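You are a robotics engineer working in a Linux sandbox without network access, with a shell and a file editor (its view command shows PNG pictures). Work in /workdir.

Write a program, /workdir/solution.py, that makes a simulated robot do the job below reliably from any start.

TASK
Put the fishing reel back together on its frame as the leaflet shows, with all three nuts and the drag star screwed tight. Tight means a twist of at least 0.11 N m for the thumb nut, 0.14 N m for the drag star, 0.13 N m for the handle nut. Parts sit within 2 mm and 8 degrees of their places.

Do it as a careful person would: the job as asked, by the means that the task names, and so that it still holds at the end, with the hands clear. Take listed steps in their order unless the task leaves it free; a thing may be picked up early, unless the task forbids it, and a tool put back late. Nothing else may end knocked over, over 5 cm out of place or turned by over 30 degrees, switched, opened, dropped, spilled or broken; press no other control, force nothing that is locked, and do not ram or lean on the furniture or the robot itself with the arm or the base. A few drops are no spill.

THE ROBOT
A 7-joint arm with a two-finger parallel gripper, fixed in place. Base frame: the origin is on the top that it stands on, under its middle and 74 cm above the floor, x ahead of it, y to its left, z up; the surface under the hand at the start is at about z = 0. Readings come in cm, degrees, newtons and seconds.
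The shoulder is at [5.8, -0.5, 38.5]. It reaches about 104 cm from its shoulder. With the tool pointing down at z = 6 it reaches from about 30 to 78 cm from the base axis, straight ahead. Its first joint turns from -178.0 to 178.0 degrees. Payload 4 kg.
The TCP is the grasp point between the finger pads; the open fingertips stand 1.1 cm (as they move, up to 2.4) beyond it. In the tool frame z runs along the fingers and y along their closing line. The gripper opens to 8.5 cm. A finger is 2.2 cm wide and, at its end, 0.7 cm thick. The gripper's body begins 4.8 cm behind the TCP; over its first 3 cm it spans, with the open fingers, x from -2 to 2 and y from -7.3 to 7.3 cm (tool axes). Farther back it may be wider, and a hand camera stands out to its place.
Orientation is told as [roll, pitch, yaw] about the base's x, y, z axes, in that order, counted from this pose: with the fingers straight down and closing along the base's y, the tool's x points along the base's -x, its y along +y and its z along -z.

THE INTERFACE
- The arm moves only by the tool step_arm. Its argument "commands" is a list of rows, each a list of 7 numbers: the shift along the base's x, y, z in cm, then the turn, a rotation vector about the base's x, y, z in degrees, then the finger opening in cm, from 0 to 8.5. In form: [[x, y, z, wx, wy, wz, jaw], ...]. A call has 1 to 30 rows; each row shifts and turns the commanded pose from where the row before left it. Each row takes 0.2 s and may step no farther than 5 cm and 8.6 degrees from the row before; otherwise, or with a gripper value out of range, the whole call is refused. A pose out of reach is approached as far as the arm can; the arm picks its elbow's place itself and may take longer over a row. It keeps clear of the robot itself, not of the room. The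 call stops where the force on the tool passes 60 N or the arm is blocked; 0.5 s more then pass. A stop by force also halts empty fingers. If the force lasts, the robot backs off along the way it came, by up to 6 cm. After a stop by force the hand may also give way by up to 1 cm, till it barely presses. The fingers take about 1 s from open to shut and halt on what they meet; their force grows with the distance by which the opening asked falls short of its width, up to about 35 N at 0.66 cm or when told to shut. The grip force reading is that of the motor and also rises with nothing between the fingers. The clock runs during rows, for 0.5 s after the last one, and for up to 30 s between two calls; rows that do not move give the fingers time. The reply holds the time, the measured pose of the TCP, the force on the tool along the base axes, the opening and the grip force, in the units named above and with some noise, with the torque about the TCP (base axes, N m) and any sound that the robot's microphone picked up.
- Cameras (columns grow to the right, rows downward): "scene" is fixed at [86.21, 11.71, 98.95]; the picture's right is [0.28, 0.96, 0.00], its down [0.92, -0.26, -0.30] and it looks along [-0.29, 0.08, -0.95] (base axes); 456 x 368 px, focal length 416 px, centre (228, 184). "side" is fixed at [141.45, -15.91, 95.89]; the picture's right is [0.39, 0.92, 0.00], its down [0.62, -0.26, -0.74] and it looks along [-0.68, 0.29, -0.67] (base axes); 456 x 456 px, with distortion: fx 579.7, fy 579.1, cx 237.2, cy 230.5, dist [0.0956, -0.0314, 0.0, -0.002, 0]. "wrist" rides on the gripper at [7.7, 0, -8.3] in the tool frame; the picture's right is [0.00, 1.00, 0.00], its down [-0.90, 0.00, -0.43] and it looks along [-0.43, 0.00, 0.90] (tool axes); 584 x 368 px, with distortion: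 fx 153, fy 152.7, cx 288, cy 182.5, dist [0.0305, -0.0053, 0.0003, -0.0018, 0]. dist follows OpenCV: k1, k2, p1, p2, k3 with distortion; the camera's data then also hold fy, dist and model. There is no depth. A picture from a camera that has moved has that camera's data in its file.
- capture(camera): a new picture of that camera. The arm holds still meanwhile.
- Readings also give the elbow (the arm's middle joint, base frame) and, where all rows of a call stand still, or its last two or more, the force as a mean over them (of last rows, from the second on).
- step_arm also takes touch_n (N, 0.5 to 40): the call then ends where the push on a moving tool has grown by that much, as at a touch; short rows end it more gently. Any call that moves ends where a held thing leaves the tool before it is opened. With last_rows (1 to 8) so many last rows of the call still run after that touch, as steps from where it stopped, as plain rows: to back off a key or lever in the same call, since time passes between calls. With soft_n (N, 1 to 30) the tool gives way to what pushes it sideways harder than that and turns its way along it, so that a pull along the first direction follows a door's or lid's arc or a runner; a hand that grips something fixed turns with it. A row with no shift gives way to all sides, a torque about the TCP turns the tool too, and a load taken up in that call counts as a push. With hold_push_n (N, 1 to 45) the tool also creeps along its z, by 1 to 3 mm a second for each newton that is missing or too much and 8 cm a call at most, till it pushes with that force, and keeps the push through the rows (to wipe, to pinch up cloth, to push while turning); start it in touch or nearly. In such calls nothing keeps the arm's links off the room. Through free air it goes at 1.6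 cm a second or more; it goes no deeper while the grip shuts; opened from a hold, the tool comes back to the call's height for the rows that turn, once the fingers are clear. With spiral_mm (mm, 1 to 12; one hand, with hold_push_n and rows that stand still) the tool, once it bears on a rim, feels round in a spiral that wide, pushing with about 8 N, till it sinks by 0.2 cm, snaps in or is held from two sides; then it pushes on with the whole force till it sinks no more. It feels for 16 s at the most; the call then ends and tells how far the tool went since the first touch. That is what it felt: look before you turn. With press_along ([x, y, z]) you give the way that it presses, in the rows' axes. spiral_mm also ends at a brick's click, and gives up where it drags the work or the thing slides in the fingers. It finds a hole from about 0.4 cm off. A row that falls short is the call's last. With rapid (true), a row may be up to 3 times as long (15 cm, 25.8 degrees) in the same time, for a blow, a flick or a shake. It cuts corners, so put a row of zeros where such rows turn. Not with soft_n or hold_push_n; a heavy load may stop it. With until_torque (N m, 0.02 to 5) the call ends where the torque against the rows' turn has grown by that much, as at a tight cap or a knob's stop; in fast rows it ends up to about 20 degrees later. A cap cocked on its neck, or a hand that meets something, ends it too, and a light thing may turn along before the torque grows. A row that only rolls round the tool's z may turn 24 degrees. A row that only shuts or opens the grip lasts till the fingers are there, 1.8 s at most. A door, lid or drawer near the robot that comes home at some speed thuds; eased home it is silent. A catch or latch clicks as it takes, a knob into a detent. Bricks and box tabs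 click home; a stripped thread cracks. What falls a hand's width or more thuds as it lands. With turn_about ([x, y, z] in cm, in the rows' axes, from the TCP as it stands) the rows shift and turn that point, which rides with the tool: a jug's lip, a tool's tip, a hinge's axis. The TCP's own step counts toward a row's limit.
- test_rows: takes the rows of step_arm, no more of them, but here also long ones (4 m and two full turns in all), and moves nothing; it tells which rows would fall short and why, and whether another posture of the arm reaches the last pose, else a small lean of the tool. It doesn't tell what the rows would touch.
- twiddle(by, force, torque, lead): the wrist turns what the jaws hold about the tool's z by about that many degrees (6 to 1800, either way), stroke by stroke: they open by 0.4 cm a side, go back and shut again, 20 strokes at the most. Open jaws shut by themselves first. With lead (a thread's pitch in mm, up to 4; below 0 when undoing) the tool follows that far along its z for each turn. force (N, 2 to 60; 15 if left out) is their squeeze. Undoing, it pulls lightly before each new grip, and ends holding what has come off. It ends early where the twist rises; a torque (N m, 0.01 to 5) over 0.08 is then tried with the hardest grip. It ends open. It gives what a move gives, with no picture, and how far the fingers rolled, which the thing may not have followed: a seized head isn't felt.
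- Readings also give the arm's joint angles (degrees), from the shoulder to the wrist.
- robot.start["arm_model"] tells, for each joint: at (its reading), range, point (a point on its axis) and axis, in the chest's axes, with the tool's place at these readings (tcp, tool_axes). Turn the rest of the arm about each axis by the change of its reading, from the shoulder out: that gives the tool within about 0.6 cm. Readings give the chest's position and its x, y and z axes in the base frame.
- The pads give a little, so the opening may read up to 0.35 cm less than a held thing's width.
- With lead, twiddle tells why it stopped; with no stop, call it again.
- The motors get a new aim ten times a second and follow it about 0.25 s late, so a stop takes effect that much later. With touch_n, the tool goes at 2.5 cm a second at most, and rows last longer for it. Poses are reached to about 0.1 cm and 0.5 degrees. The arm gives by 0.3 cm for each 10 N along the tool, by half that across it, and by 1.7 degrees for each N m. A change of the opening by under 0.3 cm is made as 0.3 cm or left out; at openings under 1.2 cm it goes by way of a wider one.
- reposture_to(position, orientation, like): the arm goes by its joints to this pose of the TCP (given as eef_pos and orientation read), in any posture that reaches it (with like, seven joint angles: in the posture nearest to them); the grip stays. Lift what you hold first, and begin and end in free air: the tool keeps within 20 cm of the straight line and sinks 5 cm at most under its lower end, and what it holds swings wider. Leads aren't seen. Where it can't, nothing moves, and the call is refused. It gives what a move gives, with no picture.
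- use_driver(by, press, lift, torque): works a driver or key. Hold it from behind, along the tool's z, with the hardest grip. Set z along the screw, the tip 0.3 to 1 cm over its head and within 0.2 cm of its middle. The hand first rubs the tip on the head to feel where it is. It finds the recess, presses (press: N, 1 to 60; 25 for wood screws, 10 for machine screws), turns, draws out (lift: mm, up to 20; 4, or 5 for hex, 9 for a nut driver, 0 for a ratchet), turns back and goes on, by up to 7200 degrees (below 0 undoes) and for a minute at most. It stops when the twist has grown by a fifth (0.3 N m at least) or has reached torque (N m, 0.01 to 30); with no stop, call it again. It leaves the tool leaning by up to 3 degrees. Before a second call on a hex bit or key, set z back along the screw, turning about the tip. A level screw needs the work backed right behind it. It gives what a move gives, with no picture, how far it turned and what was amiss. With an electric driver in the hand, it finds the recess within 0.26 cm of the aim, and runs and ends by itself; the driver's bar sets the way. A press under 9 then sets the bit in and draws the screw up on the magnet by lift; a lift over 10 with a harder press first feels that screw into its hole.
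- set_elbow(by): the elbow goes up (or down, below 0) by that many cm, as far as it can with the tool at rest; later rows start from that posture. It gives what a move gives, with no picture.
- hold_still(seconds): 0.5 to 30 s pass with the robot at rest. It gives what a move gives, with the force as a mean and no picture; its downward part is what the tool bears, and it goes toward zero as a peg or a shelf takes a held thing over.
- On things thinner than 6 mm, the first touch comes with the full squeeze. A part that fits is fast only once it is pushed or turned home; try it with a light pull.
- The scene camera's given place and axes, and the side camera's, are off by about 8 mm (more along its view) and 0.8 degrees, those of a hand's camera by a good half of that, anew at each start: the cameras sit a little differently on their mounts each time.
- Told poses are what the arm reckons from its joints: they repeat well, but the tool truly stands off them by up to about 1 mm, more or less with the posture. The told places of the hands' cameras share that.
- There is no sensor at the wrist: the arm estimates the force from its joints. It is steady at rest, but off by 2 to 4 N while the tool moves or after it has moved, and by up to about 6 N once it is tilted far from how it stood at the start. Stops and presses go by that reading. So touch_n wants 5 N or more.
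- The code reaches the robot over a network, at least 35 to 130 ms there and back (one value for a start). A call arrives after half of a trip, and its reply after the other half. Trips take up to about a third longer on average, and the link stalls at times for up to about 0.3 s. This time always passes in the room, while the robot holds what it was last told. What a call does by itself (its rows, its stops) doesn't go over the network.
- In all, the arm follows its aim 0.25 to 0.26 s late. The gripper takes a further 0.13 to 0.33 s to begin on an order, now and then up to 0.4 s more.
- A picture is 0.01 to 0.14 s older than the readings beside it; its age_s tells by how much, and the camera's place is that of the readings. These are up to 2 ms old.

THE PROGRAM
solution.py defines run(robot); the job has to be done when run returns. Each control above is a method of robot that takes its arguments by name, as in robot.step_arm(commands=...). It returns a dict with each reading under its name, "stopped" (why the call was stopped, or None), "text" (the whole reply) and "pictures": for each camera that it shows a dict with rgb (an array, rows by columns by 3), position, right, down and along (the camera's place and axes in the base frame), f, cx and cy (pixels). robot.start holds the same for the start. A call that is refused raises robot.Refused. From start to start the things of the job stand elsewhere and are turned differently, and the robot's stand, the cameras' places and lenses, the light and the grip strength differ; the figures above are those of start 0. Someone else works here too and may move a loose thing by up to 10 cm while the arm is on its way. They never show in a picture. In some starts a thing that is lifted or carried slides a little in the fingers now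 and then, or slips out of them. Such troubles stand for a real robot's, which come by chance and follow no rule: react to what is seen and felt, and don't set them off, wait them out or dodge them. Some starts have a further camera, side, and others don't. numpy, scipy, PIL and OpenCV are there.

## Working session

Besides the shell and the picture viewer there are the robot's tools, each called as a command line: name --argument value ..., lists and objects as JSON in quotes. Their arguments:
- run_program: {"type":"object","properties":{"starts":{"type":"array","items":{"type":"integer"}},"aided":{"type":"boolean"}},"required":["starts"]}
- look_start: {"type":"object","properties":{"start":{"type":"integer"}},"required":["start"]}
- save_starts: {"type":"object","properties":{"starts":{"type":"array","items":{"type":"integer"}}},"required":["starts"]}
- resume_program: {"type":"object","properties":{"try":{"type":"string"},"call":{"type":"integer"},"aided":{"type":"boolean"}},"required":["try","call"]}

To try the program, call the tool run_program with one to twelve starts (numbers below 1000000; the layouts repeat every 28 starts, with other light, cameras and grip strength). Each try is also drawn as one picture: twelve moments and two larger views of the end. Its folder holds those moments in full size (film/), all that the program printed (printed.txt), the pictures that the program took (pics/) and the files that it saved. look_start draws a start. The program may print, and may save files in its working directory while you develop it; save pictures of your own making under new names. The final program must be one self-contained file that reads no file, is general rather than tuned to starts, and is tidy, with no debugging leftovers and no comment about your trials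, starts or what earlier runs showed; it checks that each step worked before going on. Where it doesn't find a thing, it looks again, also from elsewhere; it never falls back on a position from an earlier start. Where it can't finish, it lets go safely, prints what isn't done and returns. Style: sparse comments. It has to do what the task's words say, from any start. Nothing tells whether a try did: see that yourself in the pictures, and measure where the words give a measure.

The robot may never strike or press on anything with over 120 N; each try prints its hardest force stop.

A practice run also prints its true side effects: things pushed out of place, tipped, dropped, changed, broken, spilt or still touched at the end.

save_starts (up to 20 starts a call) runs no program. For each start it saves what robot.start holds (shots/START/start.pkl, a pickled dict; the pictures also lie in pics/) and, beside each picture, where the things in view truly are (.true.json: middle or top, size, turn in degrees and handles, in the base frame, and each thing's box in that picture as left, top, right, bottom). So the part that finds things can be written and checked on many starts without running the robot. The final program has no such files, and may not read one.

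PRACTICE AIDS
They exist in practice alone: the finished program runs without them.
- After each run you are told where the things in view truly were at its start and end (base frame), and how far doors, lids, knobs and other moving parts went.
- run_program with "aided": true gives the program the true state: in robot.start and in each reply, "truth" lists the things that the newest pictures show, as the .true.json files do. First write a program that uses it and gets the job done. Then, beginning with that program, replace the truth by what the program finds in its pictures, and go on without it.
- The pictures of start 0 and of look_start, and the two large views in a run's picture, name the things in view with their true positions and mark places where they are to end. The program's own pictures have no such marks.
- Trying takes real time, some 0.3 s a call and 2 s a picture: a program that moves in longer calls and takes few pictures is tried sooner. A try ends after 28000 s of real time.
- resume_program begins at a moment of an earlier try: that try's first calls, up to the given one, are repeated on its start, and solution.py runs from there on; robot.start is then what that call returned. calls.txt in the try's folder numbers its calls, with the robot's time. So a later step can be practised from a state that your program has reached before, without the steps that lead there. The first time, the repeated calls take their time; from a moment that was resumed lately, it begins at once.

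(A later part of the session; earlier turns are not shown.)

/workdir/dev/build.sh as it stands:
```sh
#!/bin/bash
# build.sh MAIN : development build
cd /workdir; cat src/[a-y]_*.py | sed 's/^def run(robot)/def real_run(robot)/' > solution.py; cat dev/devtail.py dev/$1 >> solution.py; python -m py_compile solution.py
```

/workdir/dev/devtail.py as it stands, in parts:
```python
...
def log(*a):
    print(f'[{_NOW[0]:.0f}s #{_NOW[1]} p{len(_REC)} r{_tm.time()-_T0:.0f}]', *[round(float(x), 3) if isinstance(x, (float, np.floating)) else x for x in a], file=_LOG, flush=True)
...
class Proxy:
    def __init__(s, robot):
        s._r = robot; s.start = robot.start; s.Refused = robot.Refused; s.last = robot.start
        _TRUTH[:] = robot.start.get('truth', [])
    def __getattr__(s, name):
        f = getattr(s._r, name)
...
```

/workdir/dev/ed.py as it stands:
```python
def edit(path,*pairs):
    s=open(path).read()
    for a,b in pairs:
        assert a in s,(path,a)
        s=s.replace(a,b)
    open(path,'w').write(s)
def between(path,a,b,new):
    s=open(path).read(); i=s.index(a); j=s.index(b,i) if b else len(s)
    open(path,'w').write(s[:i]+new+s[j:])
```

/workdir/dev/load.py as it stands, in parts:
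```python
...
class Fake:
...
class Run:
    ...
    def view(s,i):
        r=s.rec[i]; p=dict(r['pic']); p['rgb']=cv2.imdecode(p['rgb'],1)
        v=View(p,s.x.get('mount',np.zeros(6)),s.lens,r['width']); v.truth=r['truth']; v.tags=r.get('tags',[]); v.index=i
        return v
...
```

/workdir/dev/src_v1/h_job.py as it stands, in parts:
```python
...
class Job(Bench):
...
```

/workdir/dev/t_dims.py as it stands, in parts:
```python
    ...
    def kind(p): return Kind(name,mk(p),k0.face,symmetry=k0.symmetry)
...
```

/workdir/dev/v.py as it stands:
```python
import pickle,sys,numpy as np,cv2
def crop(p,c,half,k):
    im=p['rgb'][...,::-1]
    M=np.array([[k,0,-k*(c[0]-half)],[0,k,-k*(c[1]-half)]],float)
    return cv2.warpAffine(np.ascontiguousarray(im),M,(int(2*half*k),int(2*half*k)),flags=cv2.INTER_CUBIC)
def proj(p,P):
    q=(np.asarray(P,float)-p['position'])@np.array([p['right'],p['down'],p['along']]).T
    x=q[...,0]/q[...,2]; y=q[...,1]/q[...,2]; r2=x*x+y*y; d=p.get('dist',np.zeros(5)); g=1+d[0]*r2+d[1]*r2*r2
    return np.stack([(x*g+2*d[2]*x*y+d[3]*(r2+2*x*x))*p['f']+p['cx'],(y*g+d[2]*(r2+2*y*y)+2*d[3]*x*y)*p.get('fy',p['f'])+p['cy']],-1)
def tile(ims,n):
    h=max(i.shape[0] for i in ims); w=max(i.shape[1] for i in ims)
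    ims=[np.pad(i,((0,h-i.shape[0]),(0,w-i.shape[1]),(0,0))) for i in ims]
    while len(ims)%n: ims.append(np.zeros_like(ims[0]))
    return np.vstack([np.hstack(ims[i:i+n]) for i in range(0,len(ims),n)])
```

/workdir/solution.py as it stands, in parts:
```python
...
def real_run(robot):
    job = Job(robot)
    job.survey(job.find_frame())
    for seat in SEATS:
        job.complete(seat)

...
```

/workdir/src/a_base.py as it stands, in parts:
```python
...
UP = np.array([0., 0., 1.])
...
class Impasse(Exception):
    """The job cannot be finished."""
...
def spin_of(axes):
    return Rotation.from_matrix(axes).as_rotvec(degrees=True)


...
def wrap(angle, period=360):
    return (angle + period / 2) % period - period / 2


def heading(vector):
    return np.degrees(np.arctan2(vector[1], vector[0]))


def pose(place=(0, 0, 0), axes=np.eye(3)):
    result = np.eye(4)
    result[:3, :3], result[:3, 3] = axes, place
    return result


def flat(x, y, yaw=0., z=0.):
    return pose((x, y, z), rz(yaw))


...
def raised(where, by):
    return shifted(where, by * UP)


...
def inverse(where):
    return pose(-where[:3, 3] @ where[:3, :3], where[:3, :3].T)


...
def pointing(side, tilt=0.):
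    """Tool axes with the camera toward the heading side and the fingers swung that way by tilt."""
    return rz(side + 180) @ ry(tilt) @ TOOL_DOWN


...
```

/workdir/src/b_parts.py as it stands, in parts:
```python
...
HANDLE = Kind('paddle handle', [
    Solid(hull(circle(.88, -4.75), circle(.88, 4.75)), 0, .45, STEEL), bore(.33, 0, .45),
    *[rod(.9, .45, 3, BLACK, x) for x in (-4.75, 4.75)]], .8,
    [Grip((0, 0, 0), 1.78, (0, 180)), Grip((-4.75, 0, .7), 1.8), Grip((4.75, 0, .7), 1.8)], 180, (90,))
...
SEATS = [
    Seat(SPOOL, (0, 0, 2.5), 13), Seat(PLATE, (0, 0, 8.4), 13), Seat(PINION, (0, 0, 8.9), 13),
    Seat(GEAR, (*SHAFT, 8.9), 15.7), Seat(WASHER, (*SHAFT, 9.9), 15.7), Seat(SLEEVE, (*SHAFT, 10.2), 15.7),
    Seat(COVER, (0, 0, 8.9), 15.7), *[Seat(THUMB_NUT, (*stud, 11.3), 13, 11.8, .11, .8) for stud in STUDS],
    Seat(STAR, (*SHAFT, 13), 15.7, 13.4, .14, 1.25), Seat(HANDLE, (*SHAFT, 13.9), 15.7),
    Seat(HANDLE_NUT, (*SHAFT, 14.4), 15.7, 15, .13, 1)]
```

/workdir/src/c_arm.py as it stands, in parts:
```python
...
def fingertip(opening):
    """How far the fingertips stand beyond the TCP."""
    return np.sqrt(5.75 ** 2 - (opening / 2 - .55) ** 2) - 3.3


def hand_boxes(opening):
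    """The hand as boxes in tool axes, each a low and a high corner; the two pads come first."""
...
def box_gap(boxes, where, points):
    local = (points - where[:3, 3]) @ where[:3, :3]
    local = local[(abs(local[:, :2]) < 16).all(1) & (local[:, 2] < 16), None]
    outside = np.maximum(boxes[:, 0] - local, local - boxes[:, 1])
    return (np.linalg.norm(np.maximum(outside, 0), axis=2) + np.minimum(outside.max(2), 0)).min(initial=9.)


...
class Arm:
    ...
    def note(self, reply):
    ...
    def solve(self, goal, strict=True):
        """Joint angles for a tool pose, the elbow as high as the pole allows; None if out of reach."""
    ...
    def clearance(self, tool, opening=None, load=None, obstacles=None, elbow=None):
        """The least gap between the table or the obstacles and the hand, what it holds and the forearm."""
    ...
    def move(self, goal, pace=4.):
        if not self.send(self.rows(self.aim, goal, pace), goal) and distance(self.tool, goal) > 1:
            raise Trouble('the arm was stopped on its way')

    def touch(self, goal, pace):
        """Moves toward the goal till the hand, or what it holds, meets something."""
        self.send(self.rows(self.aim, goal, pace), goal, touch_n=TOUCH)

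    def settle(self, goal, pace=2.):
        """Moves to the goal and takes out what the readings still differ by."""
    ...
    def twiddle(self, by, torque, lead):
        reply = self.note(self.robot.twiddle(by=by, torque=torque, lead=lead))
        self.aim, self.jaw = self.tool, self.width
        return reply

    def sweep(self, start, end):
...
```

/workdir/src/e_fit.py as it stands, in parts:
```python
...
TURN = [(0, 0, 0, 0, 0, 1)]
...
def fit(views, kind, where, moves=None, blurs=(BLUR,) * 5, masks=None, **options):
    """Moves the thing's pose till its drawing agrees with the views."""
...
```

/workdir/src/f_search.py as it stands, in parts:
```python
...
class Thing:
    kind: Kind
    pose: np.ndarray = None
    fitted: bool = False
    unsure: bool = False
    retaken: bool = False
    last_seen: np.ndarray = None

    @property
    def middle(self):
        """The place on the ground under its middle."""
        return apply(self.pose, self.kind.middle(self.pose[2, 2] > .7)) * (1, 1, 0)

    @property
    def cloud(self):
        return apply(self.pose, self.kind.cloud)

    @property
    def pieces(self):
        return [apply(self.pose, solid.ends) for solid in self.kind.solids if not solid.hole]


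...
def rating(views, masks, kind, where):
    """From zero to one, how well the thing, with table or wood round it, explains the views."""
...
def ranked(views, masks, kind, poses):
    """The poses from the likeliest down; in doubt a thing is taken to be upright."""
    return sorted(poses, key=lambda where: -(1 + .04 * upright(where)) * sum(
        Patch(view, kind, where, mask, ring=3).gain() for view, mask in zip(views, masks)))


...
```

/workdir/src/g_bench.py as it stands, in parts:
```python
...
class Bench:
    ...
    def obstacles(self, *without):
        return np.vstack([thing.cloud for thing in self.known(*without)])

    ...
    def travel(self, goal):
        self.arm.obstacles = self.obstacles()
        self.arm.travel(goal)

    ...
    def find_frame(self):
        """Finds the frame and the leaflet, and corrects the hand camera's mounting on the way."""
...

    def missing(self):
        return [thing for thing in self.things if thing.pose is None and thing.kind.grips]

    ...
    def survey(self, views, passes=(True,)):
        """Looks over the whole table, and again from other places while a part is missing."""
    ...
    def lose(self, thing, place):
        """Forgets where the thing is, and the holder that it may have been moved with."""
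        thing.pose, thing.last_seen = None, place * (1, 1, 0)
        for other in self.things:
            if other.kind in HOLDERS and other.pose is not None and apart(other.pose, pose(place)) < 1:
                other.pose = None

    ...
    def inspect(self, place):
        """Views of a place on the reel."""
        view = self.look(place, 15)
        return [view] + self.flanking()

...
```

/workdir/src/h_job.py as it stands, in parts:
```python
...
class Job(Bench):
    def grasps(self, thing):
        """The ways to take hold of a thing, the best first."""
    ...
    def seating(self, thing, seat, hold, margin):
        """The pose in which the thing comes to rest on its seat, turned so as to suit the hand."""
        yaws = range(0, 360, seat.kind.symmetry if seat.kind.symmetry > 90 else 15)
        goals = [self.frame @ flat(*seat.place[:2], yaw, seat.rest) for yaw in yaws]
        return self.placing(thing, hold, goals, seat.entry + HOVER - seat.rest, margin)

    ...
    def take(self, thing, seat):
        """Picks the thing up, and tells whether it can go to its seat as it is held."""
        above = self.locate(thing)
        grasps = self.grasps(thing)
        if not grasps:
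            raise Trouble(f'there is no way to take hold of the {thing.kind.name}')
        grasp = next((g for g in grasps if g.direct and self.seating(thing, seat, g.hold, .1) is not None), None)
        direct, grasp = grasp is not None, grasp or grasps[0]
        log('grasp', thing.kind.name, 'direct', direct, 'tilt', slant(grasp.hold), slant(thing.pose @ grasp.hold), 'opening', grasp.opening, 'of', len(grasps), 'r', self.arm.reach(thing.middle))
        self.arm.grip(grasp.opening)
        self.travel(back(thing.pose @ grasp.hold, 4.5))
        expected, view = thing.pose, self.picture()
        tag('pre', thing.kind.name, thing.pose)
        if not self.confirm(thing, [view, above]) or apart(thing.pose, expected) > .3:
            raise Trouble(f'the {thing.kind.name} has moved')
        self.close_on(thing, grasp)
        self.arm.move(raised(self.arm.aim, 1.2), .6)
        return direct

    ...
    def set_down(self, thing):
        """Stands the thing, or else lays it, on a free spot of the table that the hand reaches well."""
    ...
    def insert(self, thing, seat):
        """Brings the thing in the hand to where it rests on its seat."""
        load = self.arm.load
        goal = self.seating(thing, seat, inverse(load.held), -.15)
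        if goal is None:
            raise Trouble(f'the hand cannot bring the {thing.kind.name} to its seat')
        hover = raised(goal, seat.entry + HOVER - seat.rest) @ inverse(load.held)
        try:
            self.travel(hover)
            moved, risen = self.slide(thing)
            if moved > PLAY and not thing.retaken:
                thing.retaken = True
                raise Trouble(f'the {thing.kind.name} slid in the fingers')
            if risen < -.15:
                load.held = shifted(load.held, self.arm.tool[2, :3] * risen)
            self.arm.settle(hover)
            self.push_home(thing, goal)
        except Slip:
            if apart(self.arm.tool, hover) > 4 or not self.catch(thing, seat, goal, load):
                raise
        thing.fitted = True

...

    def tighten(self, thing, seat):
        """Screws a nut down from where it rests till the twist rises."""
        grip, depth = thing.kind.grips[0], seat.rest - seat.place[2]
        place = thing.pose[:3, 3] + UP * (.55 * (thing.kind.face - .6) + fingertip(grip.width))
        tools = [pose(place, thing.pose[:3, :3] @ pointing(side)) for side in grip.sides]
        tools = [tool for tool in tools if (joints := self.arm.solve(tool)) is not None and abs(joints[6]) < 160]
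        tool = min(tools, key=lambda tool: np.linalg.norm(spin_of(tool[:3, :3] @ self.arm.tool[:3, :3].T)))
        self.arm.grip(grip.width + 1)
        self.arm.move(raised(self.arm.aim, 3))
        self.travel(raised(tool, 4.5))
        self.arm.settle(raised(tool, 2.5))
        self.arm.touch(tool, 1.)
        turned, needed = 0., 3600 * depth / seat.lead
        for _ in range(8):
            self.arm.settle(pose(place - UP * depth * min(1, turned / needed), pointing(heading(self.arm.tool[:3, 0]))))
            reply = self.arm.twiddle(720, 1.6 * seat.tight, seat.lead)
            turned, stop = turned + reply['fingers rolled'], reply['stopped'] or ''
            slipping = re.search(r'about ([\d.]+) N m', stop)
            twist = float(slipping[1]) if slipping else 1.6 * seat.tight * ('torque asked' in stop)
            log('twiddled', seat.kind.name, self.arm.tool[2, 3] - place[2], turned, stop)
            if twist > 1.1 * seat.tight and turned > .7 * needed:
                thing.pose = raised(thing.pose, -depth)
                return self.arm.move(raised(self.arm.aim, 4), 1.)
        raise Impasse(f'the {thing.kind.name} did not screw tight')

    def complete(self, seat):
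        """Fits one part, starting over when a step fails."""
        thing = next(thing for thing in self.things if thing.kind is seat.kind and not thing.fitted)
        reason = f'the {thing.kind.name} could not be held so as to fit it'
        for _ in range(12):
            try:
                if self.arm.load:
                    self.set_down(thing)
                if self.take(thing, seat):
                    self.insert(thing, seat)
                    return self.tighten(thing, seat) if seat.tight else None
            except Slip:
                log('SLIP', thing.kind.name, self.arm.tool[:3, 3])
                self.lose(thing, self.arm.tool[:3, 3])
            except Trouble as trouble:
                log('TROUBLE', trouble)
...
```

```bash
cd /workdir; cat > /tmp/d.py <<'EOF'
exec(open('/workdir/dev/load.py').read())
r=Run('012_start4'); j=Job(Fake(4)); j.frame,j.leaflet=r.x['frame'],r.x['leaflet']
for seat,th in list(zip(SEATS,j.things))[:2]: th.pose=j.frame@pose(seat.place); th.fitted=True
th=j.things[2]; th.pose=flat(50,0); G=j.grasps(th); g=G[0]; print(g)
others=j.obstacles(th)
for yaw in range(0,360,30):
    goal=j.frame@flat(0,0,yaw,8.9)
    print(yaw,[ (round(j.arm.clearance(raised(goal,by)@g.hold,2.32,obstacles=others),2), j.arm.solve(raised(goal,by)@g.hold) is not None) for by in np.linspace(.3,5.3,4)],
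      [round(box_gap(b[None],raised(goal,.3)@g.hold,others),2) for b in hand_boxes(2.32)])
EOF
python /tmp/d.py
```

```text
Traceback (most recent call last):
  File "/tmp/d.py", line 4, in <module>
    th=j.things[2]; th.pose=flat(50,0); G=j.grasps(th); g=G[0]; print(g)
                                                          ~^^^
IndexError: list index out of range
```

```bash
cd /workdir; sed -i 's/flat(50,0)/j.frame@flat(0,-16)/' /tmp/d.py; python /tmp/d.py
```

```text
Grasp(hold=array([[ 0.5  , -0.866,  0.   ,  0.   ],
       [-0.866, -0.5  ,  0.   ,  0.   ],
       [ 0.   ,  0.   , -1.   ,  2.546],
       [ 0.   ,  0.   ,  0.   ,  1.   ]]), width=1.52, opening=2.62, direct=np.True_)
0 [(np.float64(0.03), True), (np.float64(0.34), True), (np.float64(0.74), True), (np.float64(1.04), True)] [np.float64(0.45), np.float64(0.43), np.float64(0.24), np.float64(0.03), np.float64(0.86), np.float64(3.85), np.float64(3.45), np.float64(8.05)]
30 [(np.float64(-0.69), True), (np.float64(-0.69), True), (np.float64(0.2), True), (np.float64(0.3), True)] [np.float64(0.2), np.float64(0.43), np.float64(-0.69), np.float64(0.75), np.float64(0.85), np.float64(3.85), np.float64(3.45), np.float64(8.05)]
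60 [(np.float64(-1.37), True), (np.float64(-1.0), True), (np.float64(0.49), True), (np.float64(0.59), True)] [np.float64(0.45), np.float64(0.43), np.float64(-1.37), np.float64(1.66), np.float64(0.85), np.float64(3.85), np.float64(3.46), np.float64(8.05)]
90 [(np.float64(-0.69), True), (np.float64(-0.69), True), (np.float64(0.2), True), (np.float64(0.3), True)] [np.float64(0.2), np.float64(0.43), np.float64(-0.69), np.float64(0.75), np.float64(0.85), np.float64(3.85), np.float64(3.45), np.float64(8.12)]
120 [(np.float64(0.03), True), (np.float64(0.34), True), (np.float64(0.74), True), (np.float64(1.04), True)] [np.float64(0.43), np.float64(0.43), np.float64(0.24), np.float64(0.03), np.float64(0.86), np.float64(3.85), np.float64(3.45), np.float64(8.32)]
150 [(np.float64(0.03), True), (np.float64(0.86), True), (np.float64(1.42), True), (np.float64(1.76), True)] [np.float64(0.43), np.float64(0.43), np.float64(0.03), np.float64(0.03), np.float64(0.98), np.float64(3.85), np.float64(3.45), np.float64(8.43)]
180 [(np.float64(0.03), True), (np.float64(0.34), True), (np.float64(0.74), True), (np.float64(1.04), True)] [np.float64(0.43), np.float64(0.45), np.float64(0.03), np.float64(0.24), np.float64(0.86), np.float64(3.85), np.float64(3.45), np.float64(8.32)]
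210 [(np.float64(-0.69), True), (np.float64(-0.69), True), (np.float64(0.2), True), (np.float64(0.3), True)] [np.float64(0.43), np.float64(0.2), np.float64(0.75), np.float64(-0.69), np.float64(0.85), np.float64(3.85), np.float64(3.45), np.float64(8.12)]
240 [(np.float64(-1.37), True), (np.float64(-1.0), True), (np.float64(0.49), True), (np.float64(0.59), True)] [np.float64(0.43), np.float64(0.45), np.float64(1.66), np.float64(-1.37), np.float64(0.85), np.float64(3.85), np.float64(3.46), np.float64(8.05)]
270 [(np.float64(-0.69), True), (np.float64(-0.69), True), (np.float64(0.2), True), (np.float64(0.3), True)] [np.float64(0.43), np.float64(0.2), np.float64(0.75), np.float64(-0.69), np.float64(0.85), np.float64(3.85), np.float64(3.45), np.float64(8.05)]
300 [(np.float64(0.03), True), (np.float64(0.34), True), (np.float64(0.74), True), (np.float64(1.04), True)] [np.float64(0.43), np.float64(0.43), np.float64(0.03), np.float64(0.24), np.float64(0.86), np.float64(3.85), np.float64(3.45), np.float64(8.05)]
330 [(np.float64(0.03), True), (np.float64(0.86), True), (np.float64(1.42), True), (np.float64(1.76), True)] [np.float64(0.43), np.float64(0.43), np.float64(0.03), np.float64(0.03), np.float64(0.98), np.float64(3.85), np.float64(3.45), np.float64(8.05)]
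```

```bash
cd /workdir; cat > /tmp/e.py <<'EOF'
import sys; sys.path.insert(0,'dev')
from ed import *
edit('src/f_search.py',("""    retaken: bool = False
""","""    retaken: bool = False
    turned: float = 0.
"""))
edit('src/h_job.py',("self.seating(thing, seat, g.hold, .1)","self.seating(thing, seat, g.hold, -.05)"),
("inverse(load.held), -.15)","inverse(load.held), -.3)"))
between('src/h_job.py','    def tighten(','',
'''    def tighten(self, thing, seat):
        """Screws a nut down from where it rests till the twist rises."""
        grip, depth = thing.kind.grips[0], seat.rest - seat.place[2]
        needed, height = 3600 * depth / seat.lead, .55 * (thing.kind.face - .6) + fingertip(grip.width)
        tools = [thing.pose @ pose(UP * height, pointing(side)) for side in grip.sides]
        tools = [tool for tool in tools if (joints := self.arm.solve(tool)) is not None and abs(joints[6]) < 160]
        tool = min(tools, key=lambda tool: np.linalg.norm(spin_of(tool[:3, :3] @ self.arm.tool[:3, :3].T)))
        self.arm.grip(grip.width + 1)
        self.arm.move(raised(self.arm.aim, 3))
        self.travel(raised(tool, 4.5))
        self.arm.settle(raised(tool, 2.5))
        self.arm.touch(tool, 1.)
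        for _ in range(8):
            self.arm.settle(pose(thing.pose[:3, 3] + UP * height, pointing(heading(self.arm.tool[:3, 0]))))
            turned, twist = self.arm.twiddle(720, 1.6 * seat.tight, seat.lead)
            thing.turned += turned
            thing.pose[2, 3] = seat.rest - depth * min(1, thing.turned / needed)
            log('twiddled', seat.kind.name, self.arm.tool[2, 3] - height, thing.turned, twist)
            if twist > 1.1 * seat.tight and thing.turned > .7 * needed:
                return self.arm.move(raised(self.arm.aim, 4), 1.)
        raise Impasse(f'the {thing.kind.name} did not screw tight')

    def complete(self, thing, seat):
        """Fits one part, starting over when a step fails."""
        reason = f'the {thing.kind.name} could not be held so as to fit it'
        for _ in range(12):
            try:
                if self.arm.load:
                    self.set_down(thing)
                if not thing.fitted and self.take(thing, seat):
                    self.insert(thing, seat)
                if thing.fitted:
                    return self.tighten(thing, seat) if seat.tight else None
            except Slip:
                log('SLIP', thing.kind.name, self.arm.tool[:3, 3])
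                self.lose(thing, self.arm.tool[:3, 3])
            except (Trouble, self.robot.Refused) as trouble:
                log('TROUBLE', trouble)
                thing.unsure, reason = True, trouble
        raise Impasse(reason)

    def check_handle(self):
        handle = next(thing for thing in self.things if thing.kind is HANDLE)
        views = self.inspect(handle.pose[:3, 3])
        guesses = [handle.pose @ flat(0, 0, turn) for turn in range(-90, 90, 15)]
        masks = [view.clear for view in views]
        where = ranked(views, masks, HANDLE, [fit(views[:1], HANDLE, guess, TURN) for guess in guesses])[0]
        log('HANDLE', wrap(heading(where[:3, 0]) - heading(self.frame[:3, 0]), 180), rating(views, masks, HANDLE, where))

    def withdraw(self, thing):
        """Sets down what the hand may still hold and takes the hand clear."""
        for _ in range(3):
            with suppress(Trouble, Impasse, self.robot.Refused):
                if self.arm.load:
                    self.set_down(thing)
        self.arm.load = None
        with suppress(Trouble, self.robot.Refused):
            self.arm.grip(self.arm.width + 1)
            self.arm.move(raised(self.arm.aim, np.clip(30 - self.arm.aim[2, 3], 0, 10)), 2.)


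def run(robot):
    job, thing, done = Job(robot), None, 0
    try:
        job.prepare()
        for thing, seat in zip(job.things, SEATS):
            job.complete(thing, seat)
            done += 1
            log('DONE', seat.kind.name)
        job.check_handle()
        print('The reel is assembled, with its nuts and the drag star tight.')
    except (Trouble, Impasse, robot.Refused) as reason:
        print(f'Stopped: {reason}. Not done: {", ".join(seat.kind.name for seat in SEATS[done:]) or "the handle"}.')
    job.withdraw(thing)
''')
edit('src/c_arm.py',("""        reply = self.note(self.robot.twiddle(by=by, torque=torque, lead=lead))
        self.aim, self.jaw = self.tool, self.width
        return reply
""","""        \"\"\"Turns a nut; tells how far the fingers rolled and the twist at which they stopped.\"\"\"
        reply = self.note(self.robot.twiddle(by=by, torque=torque, lead=lead))
        self.aim, self.jaw, stop = self.tool, self.width, reply['stopped'] or ''
        slipping = re.search(r'about ([\\d.]+) N m', stop)
        return reply['fingers rolled'], float(slipping[1]) if slipping else torque * ('torque asked' in stop)
"""))
edit('src/g_bench.py',("""    def missing(self):
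""","""    def prepare(self):
        for tries_left in (2, 1, 0):
            try:
                return self.survey(self.find_frame(), (False, True))
            except Trouble:
                if not tries_left:
                    raise

    def missing(self):
"""))
EOF
python /tmp/e.py; grep -h "twid" runs/013_start5/log.txt | cut -c1-900 | head -8; grep -n "fingers rolled\|rolled" dev/src_v1/*.py
```

```text
[474s #260 p63 r844]    . twid 0 {'by': 720, 'torque': 0.18, 'lead': 0.8} p [41.46, 29.6, 14.36] o [0.2, -0.8, 179.6] F [-0.4, 0.8, 0.6] w 2.64 g 0.0 q [41, 41, 2, 102, -3, 38, -37] ['mean force: [-0.32, 0.88, 0.57]', 'fingers rolled: 720.0', 'strokes: 6']
[474s #260 p63 r844] twiddled thumb nut -0.181 0.067 None [-0.15, -0.11, 0.16]
[534s #261 p63 r939]    . twid 0 {'by': 720, 'torque': 0.18, 'lead': 0.8} p [41.5, 29.6, 14.33] o [0.3, -1.1, 179.3] F [0.4, -1.6, 1.4] w 2.64 g 0.1 q [41, 41, 3, 102, -4, 39, -37] ['mean force: [0.43, -1.42, 1.39]', 'fingers rolled: 720.0', 'strokes: 6']
[534s #261 p63 r939] twiddled thumb nut -0.211 0.084 None [0.33, 0.04, 0.12]
[593s #262 p63 r1060]    . twid 0 {'by': 720, 'torque': 0.18, 'lead': 0.8} p [41.51, 29.59, 14.2] o [0.6, -1.0, 179.2] F [-0.8, 0.1, -0.3] w 2.64 g 0.1 q [42, 41, 3, 101, -4, 39, -37] ['mean force: [-0.88, 0.18, -0.23]', 'fingers rolled: 720.0', 'strokes: 6']
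[593s #262 p63 r1060] twiddled thumb nut -0.341 0.083 None [0.05, -0.18, 0.28]
[608s #263 p63 r1135]    . twid 0 {'by': 720, 'torque': 0.18, 'lead': 0.8} p [41.48, 29.62, 14.19] o [1.0, 0.4, 112.9] F [-0.4, -0.5, 0.8] w 2.68 g 0.0 q [54, 42, 21, 102, -22, 41, -88] ['mean force: [-0.48, -0.37, 0.76]', 'fingers rolled: 53.0', 'strokes: 2', 'stopped: the twist at the wrist rose to the torque asked for']
[608s #263 p63 r1135] twiddled thumb nut -0.351 0.092 the twist at the wrist rose to the torque asked for [0.06, 0.01, 0.09]
```

```bash
cd /workdir; cat > /tmp/e.py <<'EOF'
import sys; sys.path.insert(0,'dev')
from ed import *
edit('src/c_arm.py',("return reply['fingers rolled'], float","return float(re.search(r'fingers rolled: (-?[\\d.]+)', reply['text'])[1]), float"))
edit('dev/devtail.py',("                s.last = r\n","                s.last = r\n                if name == 'twiddle' and not hasattr(Proxy, 'told'): Proxy.told = 1; log('KEYS', list(r))\n"))
EOF
python /tmp/e.py
cat > dev/m_main.py <<'EOF'

EXTRA = {}
_ff = Job.find_frame
def _find_frame(job):
    views = _ff(job); EXTRA.update(lens=job.lens, mount=job.mount, frame=job.frame, leaflet=job.leaflet); return views
Job.find_frame = _find_frame
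def dev_main(robot):
    real_run(robot)
EOF
dev/build.sh m_main.py
```

```text
(no output)
```

run_program --starts '[12,19,20,25,26,1,8,11,10,0,27,5]' --aided true

```text
start 12: the program ran to its end; ended at 1332 s after 444 calls; force stops 0; side effects: none; picture: runs/015_start12/film.png
truly, at the start (base frame, cm): line spool middle [50.0, 37.9, 4.1], turned -82.0 degrees; bridge plate middle [19.5, 52.7, 3.7], turned -90.0 degrees; pinion middle [34.4, 37.3, 0.7], turned -146.0 degrees; main gear middle [48.8, 18.4, 0.5], turned 157.0 degrees; drag washer middle [16.1, 34.6, 1.7], turned 15.0 degrees; drag sleeve middle [72.8, 11.7, 1.4], turned -71.0 degrees; side cover middle [47.4, 8.4, 1.9], turned 61.0 degrees; paddle handle middle [78.0, 38.5, 1.6], turned -128.0 degrees; thumb nut middle [86.6, 15.6, 0.8], turned -136.0 degrees; thumb nut middle [62.6, 23.8, 0.8], turned -8.0 degrees; drag star middle [60.0, 31.2, 0.5], turned 175.0 degrees; handle nut middle [32.0, 24.0, 0.9], turned -78.0 degrees; spool block middle [26.0, 37.0, 0.7], turned 0.0 degrees; leaflet middle [49.3, 61.5, 13.3], turned -6.0 degrees; washer peg middle [16.1, 34.6, 1.1], turned 15.0 degrees
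truly, at the end (base frame, cm): line spool middle [44.9, 29.0, 6.6], turned -112.0 degrees; bridge plate middle [45.0, 28.6, 12.1], turned 0.0 degrees; main gear middle [44.9, 26.2, 9.4], turned 89.0 degrees; drag washer middle [45.0, 26.2, 10.1], turned -1.0 degrees; drag sleeve middle [45.0, 26.3, 11.6], turned -52.0 degrees; side cover middle [45.0, 28.7, 10.7], turned 0.0 degrees; paddle handle middle [45.1, 26.2, 15.5], turned 0.0 degrees; thumb nut middle [48.6, 29.6, 12.0], turned -150.0 degrees; thumb nut middle [41.5, 29.6, 12.0], turned -57.0 degrees; drag star middle [45.0, 26.3, 13.5], turned -163.0 degrees; handle nut middle [45.0, 26.3, 15.3], turned -88.0 degrees; spool block middle [26.0, 37.0, 0.7], turned 0.0 degrees; washer peg middle [16.1, 34.6, 1.1], turned 15.0 degrees
The reel is assembled, with its nuts and the drag star tight.

start 19: the program ran to its end; ended at 1518 s after 530 calls; force stops 0; side effects: none; picture: runs/015_start19/film.png
truly, at the start (base frame, cm): line spool middle [20.0, 34.0, 4.6], turned 12.0 degrees; bridge plate middle [2.6, 42.6, 3.7], turned 116.0 degrees; pinion middle [30.6, 29.3, 0.7], turned 97.0 degrees; main gear middle [34.5, 21.5, 0.5], turned -74.0 degrees; drag washer middle [17.4, 18.0, 1.7], turned -37.0 degrees; drag sleeve middle [39.0, 49.0, 1.4], turned -22.0 degrees; side cover middle [51.3, 46.3, 1.9], turned 163.0 degrees; paddle handle middle [53.8, 19.9, 1.6], turned 141.0 degrees; thumb nut middle [42.5, 42.7, 0.8], turned 83.0 degrees; thumb nut middle [57.0, 30.9, 0.8], turned 56.0 degrees; drag star middle [64.7, 23.9, 0.5], turned 161.0 degrees; handle nut middle [25.2, 49.0, 0.9], turned -29.0 degrees; spool block middle [20.0, 34.0, 0.7], turned 12.0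 degrees; leaflet middle [40.0, 63.9, 13.3], turned 0.0 degrees; washer peg middle [17.4, 18.0, 1.1], turned -37.0 degrees
truly, at the end (base frame, cm): line spool middle [40.0, 34.0, 6.6], turned -43.0 degrees; bridge plate middle [40.0, 33.7, 12.1], turned 0.0 degrees; pinion middle [40.0, 34.0, 9.6], turned 54.0 degrees; main gear middle [40.1, 31.4, 9.4], turned -154.0 degrees; drag washer middle [40.1, 31.4, 10.1], turned 32.0 degrees; drag sleeve middle [40.0, 31.4, 11.6], turned -38.0 degrees; side cover middle [40.0, 33.6, 10.7], turned 1.0 degrees; paddle handle middle [40.0, 31.3, 15.5], turned -180.0 degrees; thumb nut middle [36.5, 34.6, 12.0], turned 18.0 degrees; thumb nut middle [43.6, 34.6, 12.0], turned 41.0 degrees; drag star middle [40.0, 31.4, 13.5], turned -177.0 degrees; handle nut middle [40.0, 31.4, 15.3], turned -61.0 degrees; spool block middle [19.9, 34.0, 0.7], turned 11.0 degrees; washer peg middle [17.3, 18.1, 1.1], turned -37.0 degrees; leaflet middle [40.0, 63.9, 13.3], turned 0.0 degrees
The reel is assembled, with its nuts and the drag star tight.

start 20: the program ran to its end; ended at 1304 s after 436 calls; force stops 0; side effects: none; picture: runs/015_start20/film.png
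truly, at the start (base frame, cm): line spool middle [43.6, 57.4, 4.1], turned -136.0 degrees; bridge plate middle [18.9, 29.5, 3.7], turned 10.0 degrees; pinion middle [44.8, 32.5, 0.7], turned 22.0 degrees; main gear middle [33.6, 45.2, 0.5], turned -62.0 degrees; drag washer middle [22.4, 49.1, 1.7], turned -109.0 degrees; drag sleeve middle [25.2, 15.0, 1.4], turned 16.0 degrees; side cover middle [43.4, 0.8, 1.9], turned 60.0 degrees; paddle handle middle [34.4, 12.5, 1.6], turned -3.0 degrees; thumb nut middle [37.4, 37.2, 0.8], turned 39.0 degrees; thumb nut middle [36.9, -14.4, 0.8], turned -58.0 degrees; drag star middle [28.3, -0.1, 0.5], turned 79.0 degrees; handle nut middle [46.4, 27.4, 0.9], turned 77.0 degrees
truly, at the end (base frame, cm): line spool middle [34.0, 25.0, 6.6], turned -121.0 degrees; bridge plate middle [33.6, 25.0, 12.1], turned -90.0 degrees; pinion middle [34.0, 25.0, 9.6], turned 7.0 degrees; main gear middle [31.3, 25.0, 9.4], turned -116.0 degrees; drag washer middle [31.2, 25.0, 10.1], turned -150.0 degrees; drag sleeve middle [31.2, 24.9, 11.6], turned 50.0 degrees; side cover middle [33.6, 25.0, 10.7], turned -90.0 degrees; paddle handle middle [31.3, 25.0, 15.5], turned 90.0 degrees; thumb nut middle [34.6, 28.5, 12.0], turned 29.0 degrees; thumb nut middle [34.6, 21.4, 12.0], turned 48.0 degrees; drag star middle [31.2, 25.0, 13.5], turned 138.0 degrees; handle nut middle [31.2, 25.0, 15.3], turned 87.0 degrees; washer peg middle [22.4, 49.1, 1.1], turned -109.0 degrees; spool block middle [42.0, 44.0, 0.7], turned -90.0 degrees
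The reel is assembled, with its nuts and the drag star tight.

start 25: the program ran to its end; ended at 856 s after 321 calls; force stops 0; side effects: none; picture: runs/015_start25/film.png
truly, at the start (base frame, cm): line spool middle [42.1, -1.9, 4.1], turned 87.0 degrees; bridge plate middle [17.2, 27.2, 3.7], turned 111.0 degrees; pinion middle [61.7, 13.1, 0.7], turned -63.0 degrees; main gear middle [38.8, 10.4, 0.5], turned 25.0 degrees; drag washer middle [17.6, -8.7, 1.7], turned -35.0 degrees; drag sleeve middle [53.4, -12.0, 1.4], turned 40.0 degrees; side cover middle [65.7, 22.8, 1.9], turned -101.0 degrees; paddle handle middle [67.2, -2.7, 1.6], turned 112.0 degrees; thumb nut middle [74.2, 1.9, 0.8], turned 174.0 degrees; thumb nut middle [83.6, 4.1, 0.8], turned 70.0 degrees; drag star middle [90.0, 1.3, 0.5], turned 150.0 degrees; handle nut middle [57.2, 0.3, 0.9], turned -161.0 degrees; leaflet middle [47.4, 42.0, 13.3], turned -3.0 degrees; spool block middle [31.0, 17.0, 0.7], turned 0.0 degrees
truly, at the end (base frame, cm): line spool middle [50.0, 8.9, 6.6], turned 103.0 degrees; bridge plate middle [50.0, 8.6, 12.1], turned 0.0 degrees; pinion middle [50.0, 8.9, 9.6], turned 45.0 degrees; main gear middle [50.1, 6.2, 9.4], turned 89.0 degrees; drag washer middle [50.1, 6.2, 10.1], turned -44.0 degrees; drag sleeve middle [50.0, 6.3, 11.6], turned 72.0 degrees; side cover middle [50.0, 8.6, 10.8], turned -1.0 degrees; paddle handle middle [67.2, -2.7, 1.6], turned 112.0 degrees; thumb nut middle [46.4, 9.6, 12.1], turned -135.0 degrees; thumb nut middle [53.5, 9.6, 12.3], turned -68.0 degrees; drag star middle [90.0, 1.3, 0.5], turned 150.0 degrees; handle nut middle [57.2, 0.3, 0.9], turned -161.0 degrees; spool block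 middle [31.0, 17.0, 0.7], turned 0.0 degrees; leaflet middle [47.4, 42.0, 13.3], turned -3.0 degrees
Stopped: the thumb nut did not screw tight. Not done: thumb nut, drag star, paddle handle, handle nut.

start 26: the program ran to its end; ended at 1364 s after 453 calls; force stops 0; side effects: none; picture: runs/015_start26/film.png
truly, at the start (base frame, cm): line spool middle [64.1, 30.0, 4.1], turned -136.0 degrees; bridge plate middle [50.1, 29.8, 3.7], turned 134.0 degrees; pinion middle [66.0, 13.8, 0.7], turned 113.0 degrees; main gear middle [63.6, 2.1, 0.5], turned 62.0 degrees; drag washer middle [69.4, 34.3, 1.7], turned -139.0 degrees; drag sleeve middle [67.4, 18.2, 1.4], turned -128.0 degrees; side cover middle [31.8, -20.0, 1.9], turned 132.0 degrees; paddle handle middle [14.9, 6.1, 1.6], turned -50.0 degrees; thumb nut middle [43.3, 17.4, 0.8], turned 141.0 degrees; thumb nut middle [44.2, 11.9, 0.8], turned 23.0 degrees; drag star middle [45.3, -1.7, 0.5], turned 49.0 degrees; handle nut middle [59.6, 20.9, 0.9], turned -138.0 degrees; washer peg middle [69.4, 34.3, 1.1], turned -139.0 degrees
truly, at the end (base frame, cm): line spool middle [55.9, 7.8, 6.6], turned -135.0 degrees; bridge plate middle [55.5, 8.1, 12.1], turned -135.0 degrees; pinion middle [55.9, 7.8, 9.6], turned 5.0 degrees; main gear middle [53.9, 9.7, 9.4], turned 24.0 degrees; drag washer middle [53.9, 9.7, 10.1], turned 168.0 degrees; drag sleeve middle [53.9, 9.7, 11.6], turned -114.0 degrees; side cover middle [55.6, 8.0, 10.7], turned -135.0 degrees; paddle handle middle [53.8, 9.8, 15.5], turned -135.0 degrees; thumb nut middle [53.8, 4.8, 12.0], turned 136.0 degrees; thumb nut middle [58.8, 9.9, 12.0], turned 4.0 degrees; drag star middle [53.9, 9.7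, 13.5], turned 62.0 degrees; handle nut middle [53.9, 9.7, 15.3], turned -148.0 degrees; washer peg middle [69.4, 34.3, 1.1], turned -139.0 degrees; spool block middle [75.0, 15.6, 0.7], turned -135.0 degrees
The reel is assembled, with its nuts and the drag star tight.

start 1: the program ran to its end; ended at 1354 s after 454 calls; force stops 0; side effects: none; picture: runs/015_start1/film.png
truly, at the start (base frame, cm): line spool middle [44.7, 31.0, 4.1], turned -170.0 degrees; bridge plate middle [52.5, 60.2, 3.7], turned -137.0 degrees; pinion middle [17.5, 41.7, 0.7], turned 156.0 degrees; main gear middle [36.0, 63.7, 0.5], turned 85.0 degrees; drag washer middle [34.6, 53.3, 1.7], turned -68.0 degrees; drag sleeve middle [20.8, 26.4, 1.4], turned -158.0 degrees; side cover middle [29.8, 2.8, 1.9], turned -124.0 degrees; paddle handle middle [45.4, -10.4, 1.6], turned 53.0 degrees; thumb nut middle [20.8, 33.6, 0.8], turned -112.0 degrees; thumb nut middle [36.6, -9.4, 0.8], turned 126.0 degrees; drag star middle [18.1, 9.2, 0.5], turned -4.0 degrees; handle nut middle [33.2, 13.0, 0.9], turned 85.0 degrees; spool block middle [42.0, 44.0, 0.7], turned -90.0 degrees; washer peg middle [34.6, 53.3, 1.1], turned -68.0 degrees
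truly, at the end (base frame, cm): line spool middle [34.0, 25.0, 6.6], turned -140.0 degrees; bridge plate middle [33.5, 25.0, 12.1], turned -90.0 degrees; pinion middle [33.9, 25.1, 9.6], turned 110.0 degrees; main gear middle [31.3, 25.0, 9.4], turned 31.0 degrees; drag washer middle [31.3, 25.0, 10.1], turned -91.0 degrees; drag sleeve middle [31.3, 25.0, 11.6], turned -163.0 degrees; side cover middle [33.6, 25.0, 10.7], turned -90.0 degrees; paddle handle middle [31.1, 24.9, 15.5], turned 91.0 degrees; thumb nut middle [34.6, 28.6, 12.0], turned -138.0 degrees; thumb nut middle [34.6, 21.5, 12.0], turned -151.0 degrees; drag star middle [31.2, 25.0, 13.5], turned 63.0 degrees; handle nut middle [31.2, 25.0, 15.3], turned 97.0 degrees; spool block middle [42.0, 44.0, 0.7], turned -90.0 degrees; washer peg middle [34.6, 53.3, 1.1], turned -68.0 degrees
The reel is assembled, with its nuts and the drag star tight.

start 8: the program ran to its end; ended at 1366 s after 476 calls; force stops 0; side effects: none; picture: runs/015_start8/film.png
truly, at the start (base frame, cm): line spool middle [12.5, 53.7, 4.1], turned 79.0 degrees; bridge plate middle [17.7, 24.7, 3.7], turned 101.0 degrees; pinion middle [29.3, 40.1, 0.7], turned 46.0 degrees; main gear middle [31.6, 23.8, 0.5], turned -155.0 degrees; drag washer middle [12.1, 36.8, 1.7], turned 30.0 degrees; drag sleeve middle [85.2, 24.7, 1.4], turned -59.0 degrees; side cover middle [58.0, 39.2, 1.9], turned 134.0 degrees; paddle handle middle [50.6, 15.8, 1.6], turned 49.0 degrees; thumb nut middle [52.8, 24.0, 0.8], turned -12.0 degrees; thumb nut middle [56.5, 29.8, 0.8], turned 0.0 degrees; drag star middle [81.1, 51.5, 0.5], turned -37.0 degrees; handle nut middle [63.7, 22.0, 0.9], turned 126.0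 degrees
truly, at the end (base frame, cm): line spool middle [40.0, 34.0, 6.6], turned 4.0 degrees; bridge plate middle [40.0, 33.6, 12.1], turned 0.0 degrees; pinion middle [40.0, 34.0, 9.6], turned 95.0 degrees; main gear middle [39.9, 31.3, 9.4], turned -125.0 degrees; drag washer middle [40.0, 31.2, 10.1], turned 16.0 degrees; drag sleeve middle [40.0, 31.2, 11.6], turned -37.0 degrees; side cover middle [40.0, 33.6, 10.7], turned 0.0 degrees; paddle handle middle [40.0, 31.2, 15.5], turned 0.0 degrees; thumb nut middle [43.6, 34.6, 12.0], turned -12.0 degrees; thumb nut middle [36.5, 34.6, 12.0], turned -65.0 degrees; drag star middle [40.0, 31.3, 13.5], turned -27.0 degrees; handle nut middle [40.0, 31.3, 15.3], turned 134.0 degrees; spool block middle [21.0, 42.0, 0.7], turned 0.0 degrees; washer peg middle [12.1, 36.8, 1.1], turned 30.0 degrees; leaflet middle [51.5, 63.6, 13.3], turned 7.0 degrees
The reel is assembled, with its nuts and the drag star tight.

start 11: the program ran to its end; ended at 1381 s after 475 calls; force stops 0; side effects: none; picture: runs/015_start11/film.png
truly, at the start (base frame, cm): line spool middle [29.0, 12.6, 4.1], turned -3.0 degrees; bridge plate middle [19.4, 38.9, 3.7], turned -57.0 degrees; pinion middle [74.9, 33.8, 0.7], turned -44.0 degrees; main gear middle [49.7, 18.6, 0.5], turned -2.0 degrees; drag washer middle [30.9, 25.0, 1.7], turned -9.0 degrees; drag sleeve middle [67.2, 8.1, 1.4], turned 99.0 degrees; side cover middle [62.9, 42.5, 1.9], turned -43.0 degrees; paddle handle middle [94.7, 22.4, 1.6], turned -150.0 degrees; thumb nut middle [58.1, 21.3, 0.8], turned -41.0 degrees; thumb nut middle [64.6, 25.1, 0.8], turned -165.0 degrees; drag star middle [92.9, 41.1, 0.5], turned 104.0 degrees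; handle nut middle [48.2, 37.6, 0.9], turned -123.0 degrees; spool block middle [36.0, 37.0, 0.7], turned 0.0 degrees; washer peg middle [30.9, 25.0, 1.1], turned -9.0 degrees
truly, at the end (base frame, cm): line spool middle [55.0, 29.0, 6.6], turned -35.0 degrees; bridge plate middle [55.0, 28.5, 12.1], turned 0.0 degrees; pinion middle [55.0, 29.0, 9.6], turned 17.0 degrees; main gear middle [55.0, 26.2, 9.4], turned 73.0 degrees; drag washer middle [55.0, 26.2, 10.1], turned -2.0 degrees; drag sleeve middle [54.9, 26.2, 11.6], turned 115.0 degrees; side cover middle [55.0, 28.7, 10.7], turned -1.0 degrees; paddle handle middle [55.1, 26.2, 15.5], turned -180.0 degrees; thumb nut middle [58.6, 29.6, 12.0], turned 2.0 degrees; thumb nut middle [51.5, 29.6, 12.0], turned 141.0 degrees; drag star middle [55.0, 26.2, 13.5], turned -133.0 degrees; handle nut middle [55.0, 26.2, 15.3], turned -137.0 degrees; washer peg middle [30.9, 25.0, 1.1], turned -9.0 degrees; spool block middle [36.0, 37.0, 0.7], turned 0.0 degrees; leaflet middle [50.7, 62.5, 13.3], turned -3.0 degrees
The reel is assembled, with its nuts and the drag star tight.

start 10: the program ran to its end; ended at 1380 s after 470 calls; force stops 0; side effects: none; picture: runs/015_start10/film.png
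truly, at the start (base frame, cm): line spool middle [61.5, -9.0, 4.1], turned -152.0 degrees; bridge plate middle [16.8, -22.3, 3.7], turned -128.0 degrees; pinion middle [44.8, -20.1, 0.7], turned -19.0 degrees; main gear middle [52.3, -13.5, 0.5], turned 49.0 degrees; drag washer middle [40.2, -30.3, 1.7], turned 68.0 degrees; drag sleeve middle [39.1, -2.5, 1.4], turned 1.0 degrees; side cover middle [61.4, 9.4, 1.9], turned -49.0 degrees; paddle handle middle [67.6, 20.9, 1.6], turned 84.0 degrees; thumb nut middle [58.2, 24.4, 0.8], turned 32.0 degrees; thumb nut middle [74.8, 33.3, 0.8], turned 124.0 degrees; drag star middle [77.6, 0.4, 0.5], turned -61.0 degrees; handle nut middle [41.5, -12.0, 0.9], turned 91.0 degrees; spool block middle [31.1, -8.5, 0.7], turned 45.0 degrees; leaflet middle [34.6, 24.8, 13.3], turned 53.0 degrees; washer peg middle [40.2, -30.3, 1.1], turned 68.0 degrees
truly, at the end (base frame, cm): line spool middle [50.2, -0.7, 6.6], turned -106.0 degrees; bridge plate middle [50.5, -0.9, 12.1], turned 46.0 degrees; pinion middle [50.2, -0.7, 9.6], turned -62.0 degrees; main gear middle [52.2, -2.5, 9.4], turned 29.0 degrees; drag washer middle [52.1, -2.5, 10.1], turned 110.0 degrees; drag sleeve middle [52.2, -2.5, 11.6], turned 15.0 degrees; side cover middle [50.5, -0.9, 10.7], turned 46.0 degrees; paddle handle middle [52.2, -2.5, 15.5], turned 45.0 degrees; thumb nut middle [52.3, 2.2, 12.0], turned 24.0 degrees; thumb nut middle [47.3, -2.8, 12.0], turned 85.0 degrees; drag star middle [52.2, -2.5, 13.5], turned -51.0 degrees; handle nut middle [52.2, -2.5, 15.3], turned 106.0 degrees; leaflet middle [34.6, 24.8, 13.3], turned 53.0 degrees; spool block middle [31.1, -8.5, 0.7], turned 45.0 degrees
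The reel is assembled, with its nuts and the drag star tight.

start 0: the program ran to its end; ended at 1436 s after 523 calls; force stops 0; side effects: none; picture: runs/015_start0/film.png
truly, at the start (base frame, cm): line spool middle [50.5, 41.7, 4.1], turned 149.0 degrees; bridge plate middle [42.1, -0.6, 3.7], turned -93.0 degrees; pinion middle [22.5, 18.6, 0.7], turned 43.0 degrees; main gear middle [36.6, 13.0, 0.5], turned -36.0 degrees; drag washer middle [28.8, 21.4, 1.7], turned 37.0 degrees; drag sleeve middle [51.5, 15.1, 1.4], turned -96.0 degrees; side cover middle [68.2, 30.7, 1.9], turned -14.0 degrees; paddle handle middle [87.2, 33.7, 1.6], turned -126.0 degrees; thumb nut middle [77.4, 40.8, 0.8], turned 115.0 degrees; thumb nut middle [59.1, 33.3, 0.8], turned -134.0 degrees; drag star middle [78.7, 20.9, 0.5], turned -134.0 degrees; handle nut middle [58.0, 14.3, 0.9], turned -89.0 degrees
truly, at the end (base frame, cm): line spool middle [50.0, 29.0, 6.6], turned 119.0 degrees; bridge plate middle [50.0, 28.6, 12.1], turned -1.0 degrees; pinion middle [50.0, 29.1, 9.6], turned -91.0 degrees; main gear middle [49.9, 26.3, 9.4], turned 18.0 degrees; drag washer middle [50.0, 26.3, 10.1], turned 61.0 degrees; drag sleeve middle [50.0, 26.3, 11.6], turned -82.0 degrees; side cover middle [50.1, 28.7, 10.7], turned 0.0 degrees; paddle handle middle [50.0, 26.3, 15.5], turned -180.0 degrees; thumb nut middle [53.6, 29.6, 12.0], turned 99.0 degrees; thumb nut middle [46.5, 29.6, 12.0], turned 179.0 degrees; drag star middle [50.0, 26.3, 13.5], turned -118.0 degrees; handle nut middle [50.0, 26.3, 15.3], turned -77.0 degrees; washer peg middle [28.8, 21.5, 1.1], turned 37.0 degrees; spool block middle [31.0, 37.0, 0.7], turned 0.0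 degrees
The reel is assembled, with its nuts and the drag star tight.

start 27: the program ran to its end; ended at 1294 s after 438 calls; force stops 0; side effects: none; picture: runs/015_start27/film.png
truly, at the start (base frame, cm): line spool middle [73.6, 27.2, 4.1], turned -33.0 degrees; bridge plate middle [92.1, 33.7, 3.7], turned -47.0 degrees; pinion middle [69.7, 33.9, 0.7], turned -26.0 degrees; main gear middle [59.2, 41.0, 0.5], turned 135.0 degrees; drag washer middle [75.9, 45.9, 1.7], turned -174.0 degrees; drag sleeve middle [75.8, 17.8, 1.4], turned -86.0 degrees; side cover middle [42.3, 24.9, 1.9], turned -120.0 degrees; paddle handle middle [48.5, 0.1, 1.6], turned 123.0 degrees; thumb nut middle [35.3, 2.6, 0.8], turned -106.0 degrees; thumb nut middle [56.9, -27.8, 0.8], turned 131.0 degrees; drag star middle [50.1, -11.1, 0.5], turned 55.0 degrees; handle nut middle [58.6, 26.6, 0.9], turned 109.0 degrees
truly, at the end (base frame, cm): line spool middle [62.9, 14.9, 6.6], turned -3.0 degrees; bridge plate middle [62.6, 15.2, 12.1], turned -135.0 degrees; pinion middle [62.9, 14.9, 9.6], turned -129.0 degrees; main gear middle [61.0, 16.9, 9.4], turned 36.0 degrees; drag washer middle [61.0, 16.9, 10.1], turned 164.0 degrees; drag sleeve middle [61.0, 16.8, 11.6], turned -86.0 degrees; side cover middle [62.7, 15.2, 10.7], turned -135.0 degrees; paddle handle middle [61.0, 16.9, 15.5], turned -135.0 degrees; thumb nut middle [65.9, 16.9, 12.0], turned -114.0 degrees; thumb nut middle [60.8, 11.9, 12.0], turned -174.0 degrees; drag star middle [61.0, 16.8, 13.5], turned 92.0 degrees; handle nut middle [61.0, 16.8, 15.3], turned 95.0 degrees; spool block middle [82.0, 22.6, 0.7], turned -135.0 degrees; washer peg middle [75.9, 45.9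, 1.1], turned -174.0 degrees
The reel is assembled, with its nuts and the drag star tight.

start 5: the program ran to its end; ended at 1363 s after 475 calls; force stops 0; side effects: none; picture: runs/015_start5/film.png
truly, at the start (base frame, cm): line spool middle [34.0, 28.1, 4.1], turned -169.0 degrees; bridge plate middle [12.1, 47.1, 3.7], turned -145.0 degrees; pinion middle [47.4, 11.9, 0.7], turned 135.0 degrees; main gear middle [39.0, 16.9, 0.5], turned -32.0 degrees; drag washer middle [17.8, 28.2, 1.7], turned 9.0 degrees; drag sleeve middle [69.3, 20.1, 1.4], turned 24.0 degrees; side cover middle [56.0, 39.0, 1.9], turned -76.0 degrees; paddle handle middle [80.4, 43.4, 1.6], turned 44.0 degrees; thumb nut middle [65.6, 35.5, 0.8], turned 107.0 degrees; thumb nut middle [54.4, 19.2, 0.8], turned 174.0 degrees; drag star middle [83.2, 25.9, 0.5], turned 149.0 degrees; handle nut middle [73.9, 32.0, 0.9], turned 53.0 degrees; leaflet middle [42.2, 59.7, 13.3], turned 5.0 degrees
truly, at the end (base frame, cm): line spool middle [45.0, 29.0, 6.6], turned 161.0 degrees; bridge plate middle [45.1, 28.6, 12.1], turned 0.0 degrees; pinion middle [45.0, 28.9, 9.6], turned 0.0 degrees; main gear middle [45.0, 26.3, 9.4], turned 27.0 degrees; drag washer middle [45.1, 26.2, 10.1], turned -1.0 degrees; drag sleeve middle [45.1, 26.2, 11.6], turned 41.0 degrees; side cover middle [45.0, 28.6, 10.7], turned 0.0 degrees; paddle handle middle [45.0, 26.2, 15.5], turned 0.0 degrees; thumb nut middle [41.5, 29.6, 12.0], turned 53.0 degrees; thumb nut middle [48.6, 29.6, 12.0], turned 171.0 degrees; drag star middle [45.1, 26.2, 13.5], turned -147.0 degrees; handle nut middle [45.1, 26.2, 15.3], turned 69.0 degrees; spool block middle [26.0, 37.0, 0.7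], turned 0.0 degrees; washer peg middle [17.8, 28.2, 1.1], turned 9.0 degrees; leaflet middle [42.2, 59.7, 13.3], turned 5.0 degrees
The reel is assembled, with its nuts and the drag star tight.
```

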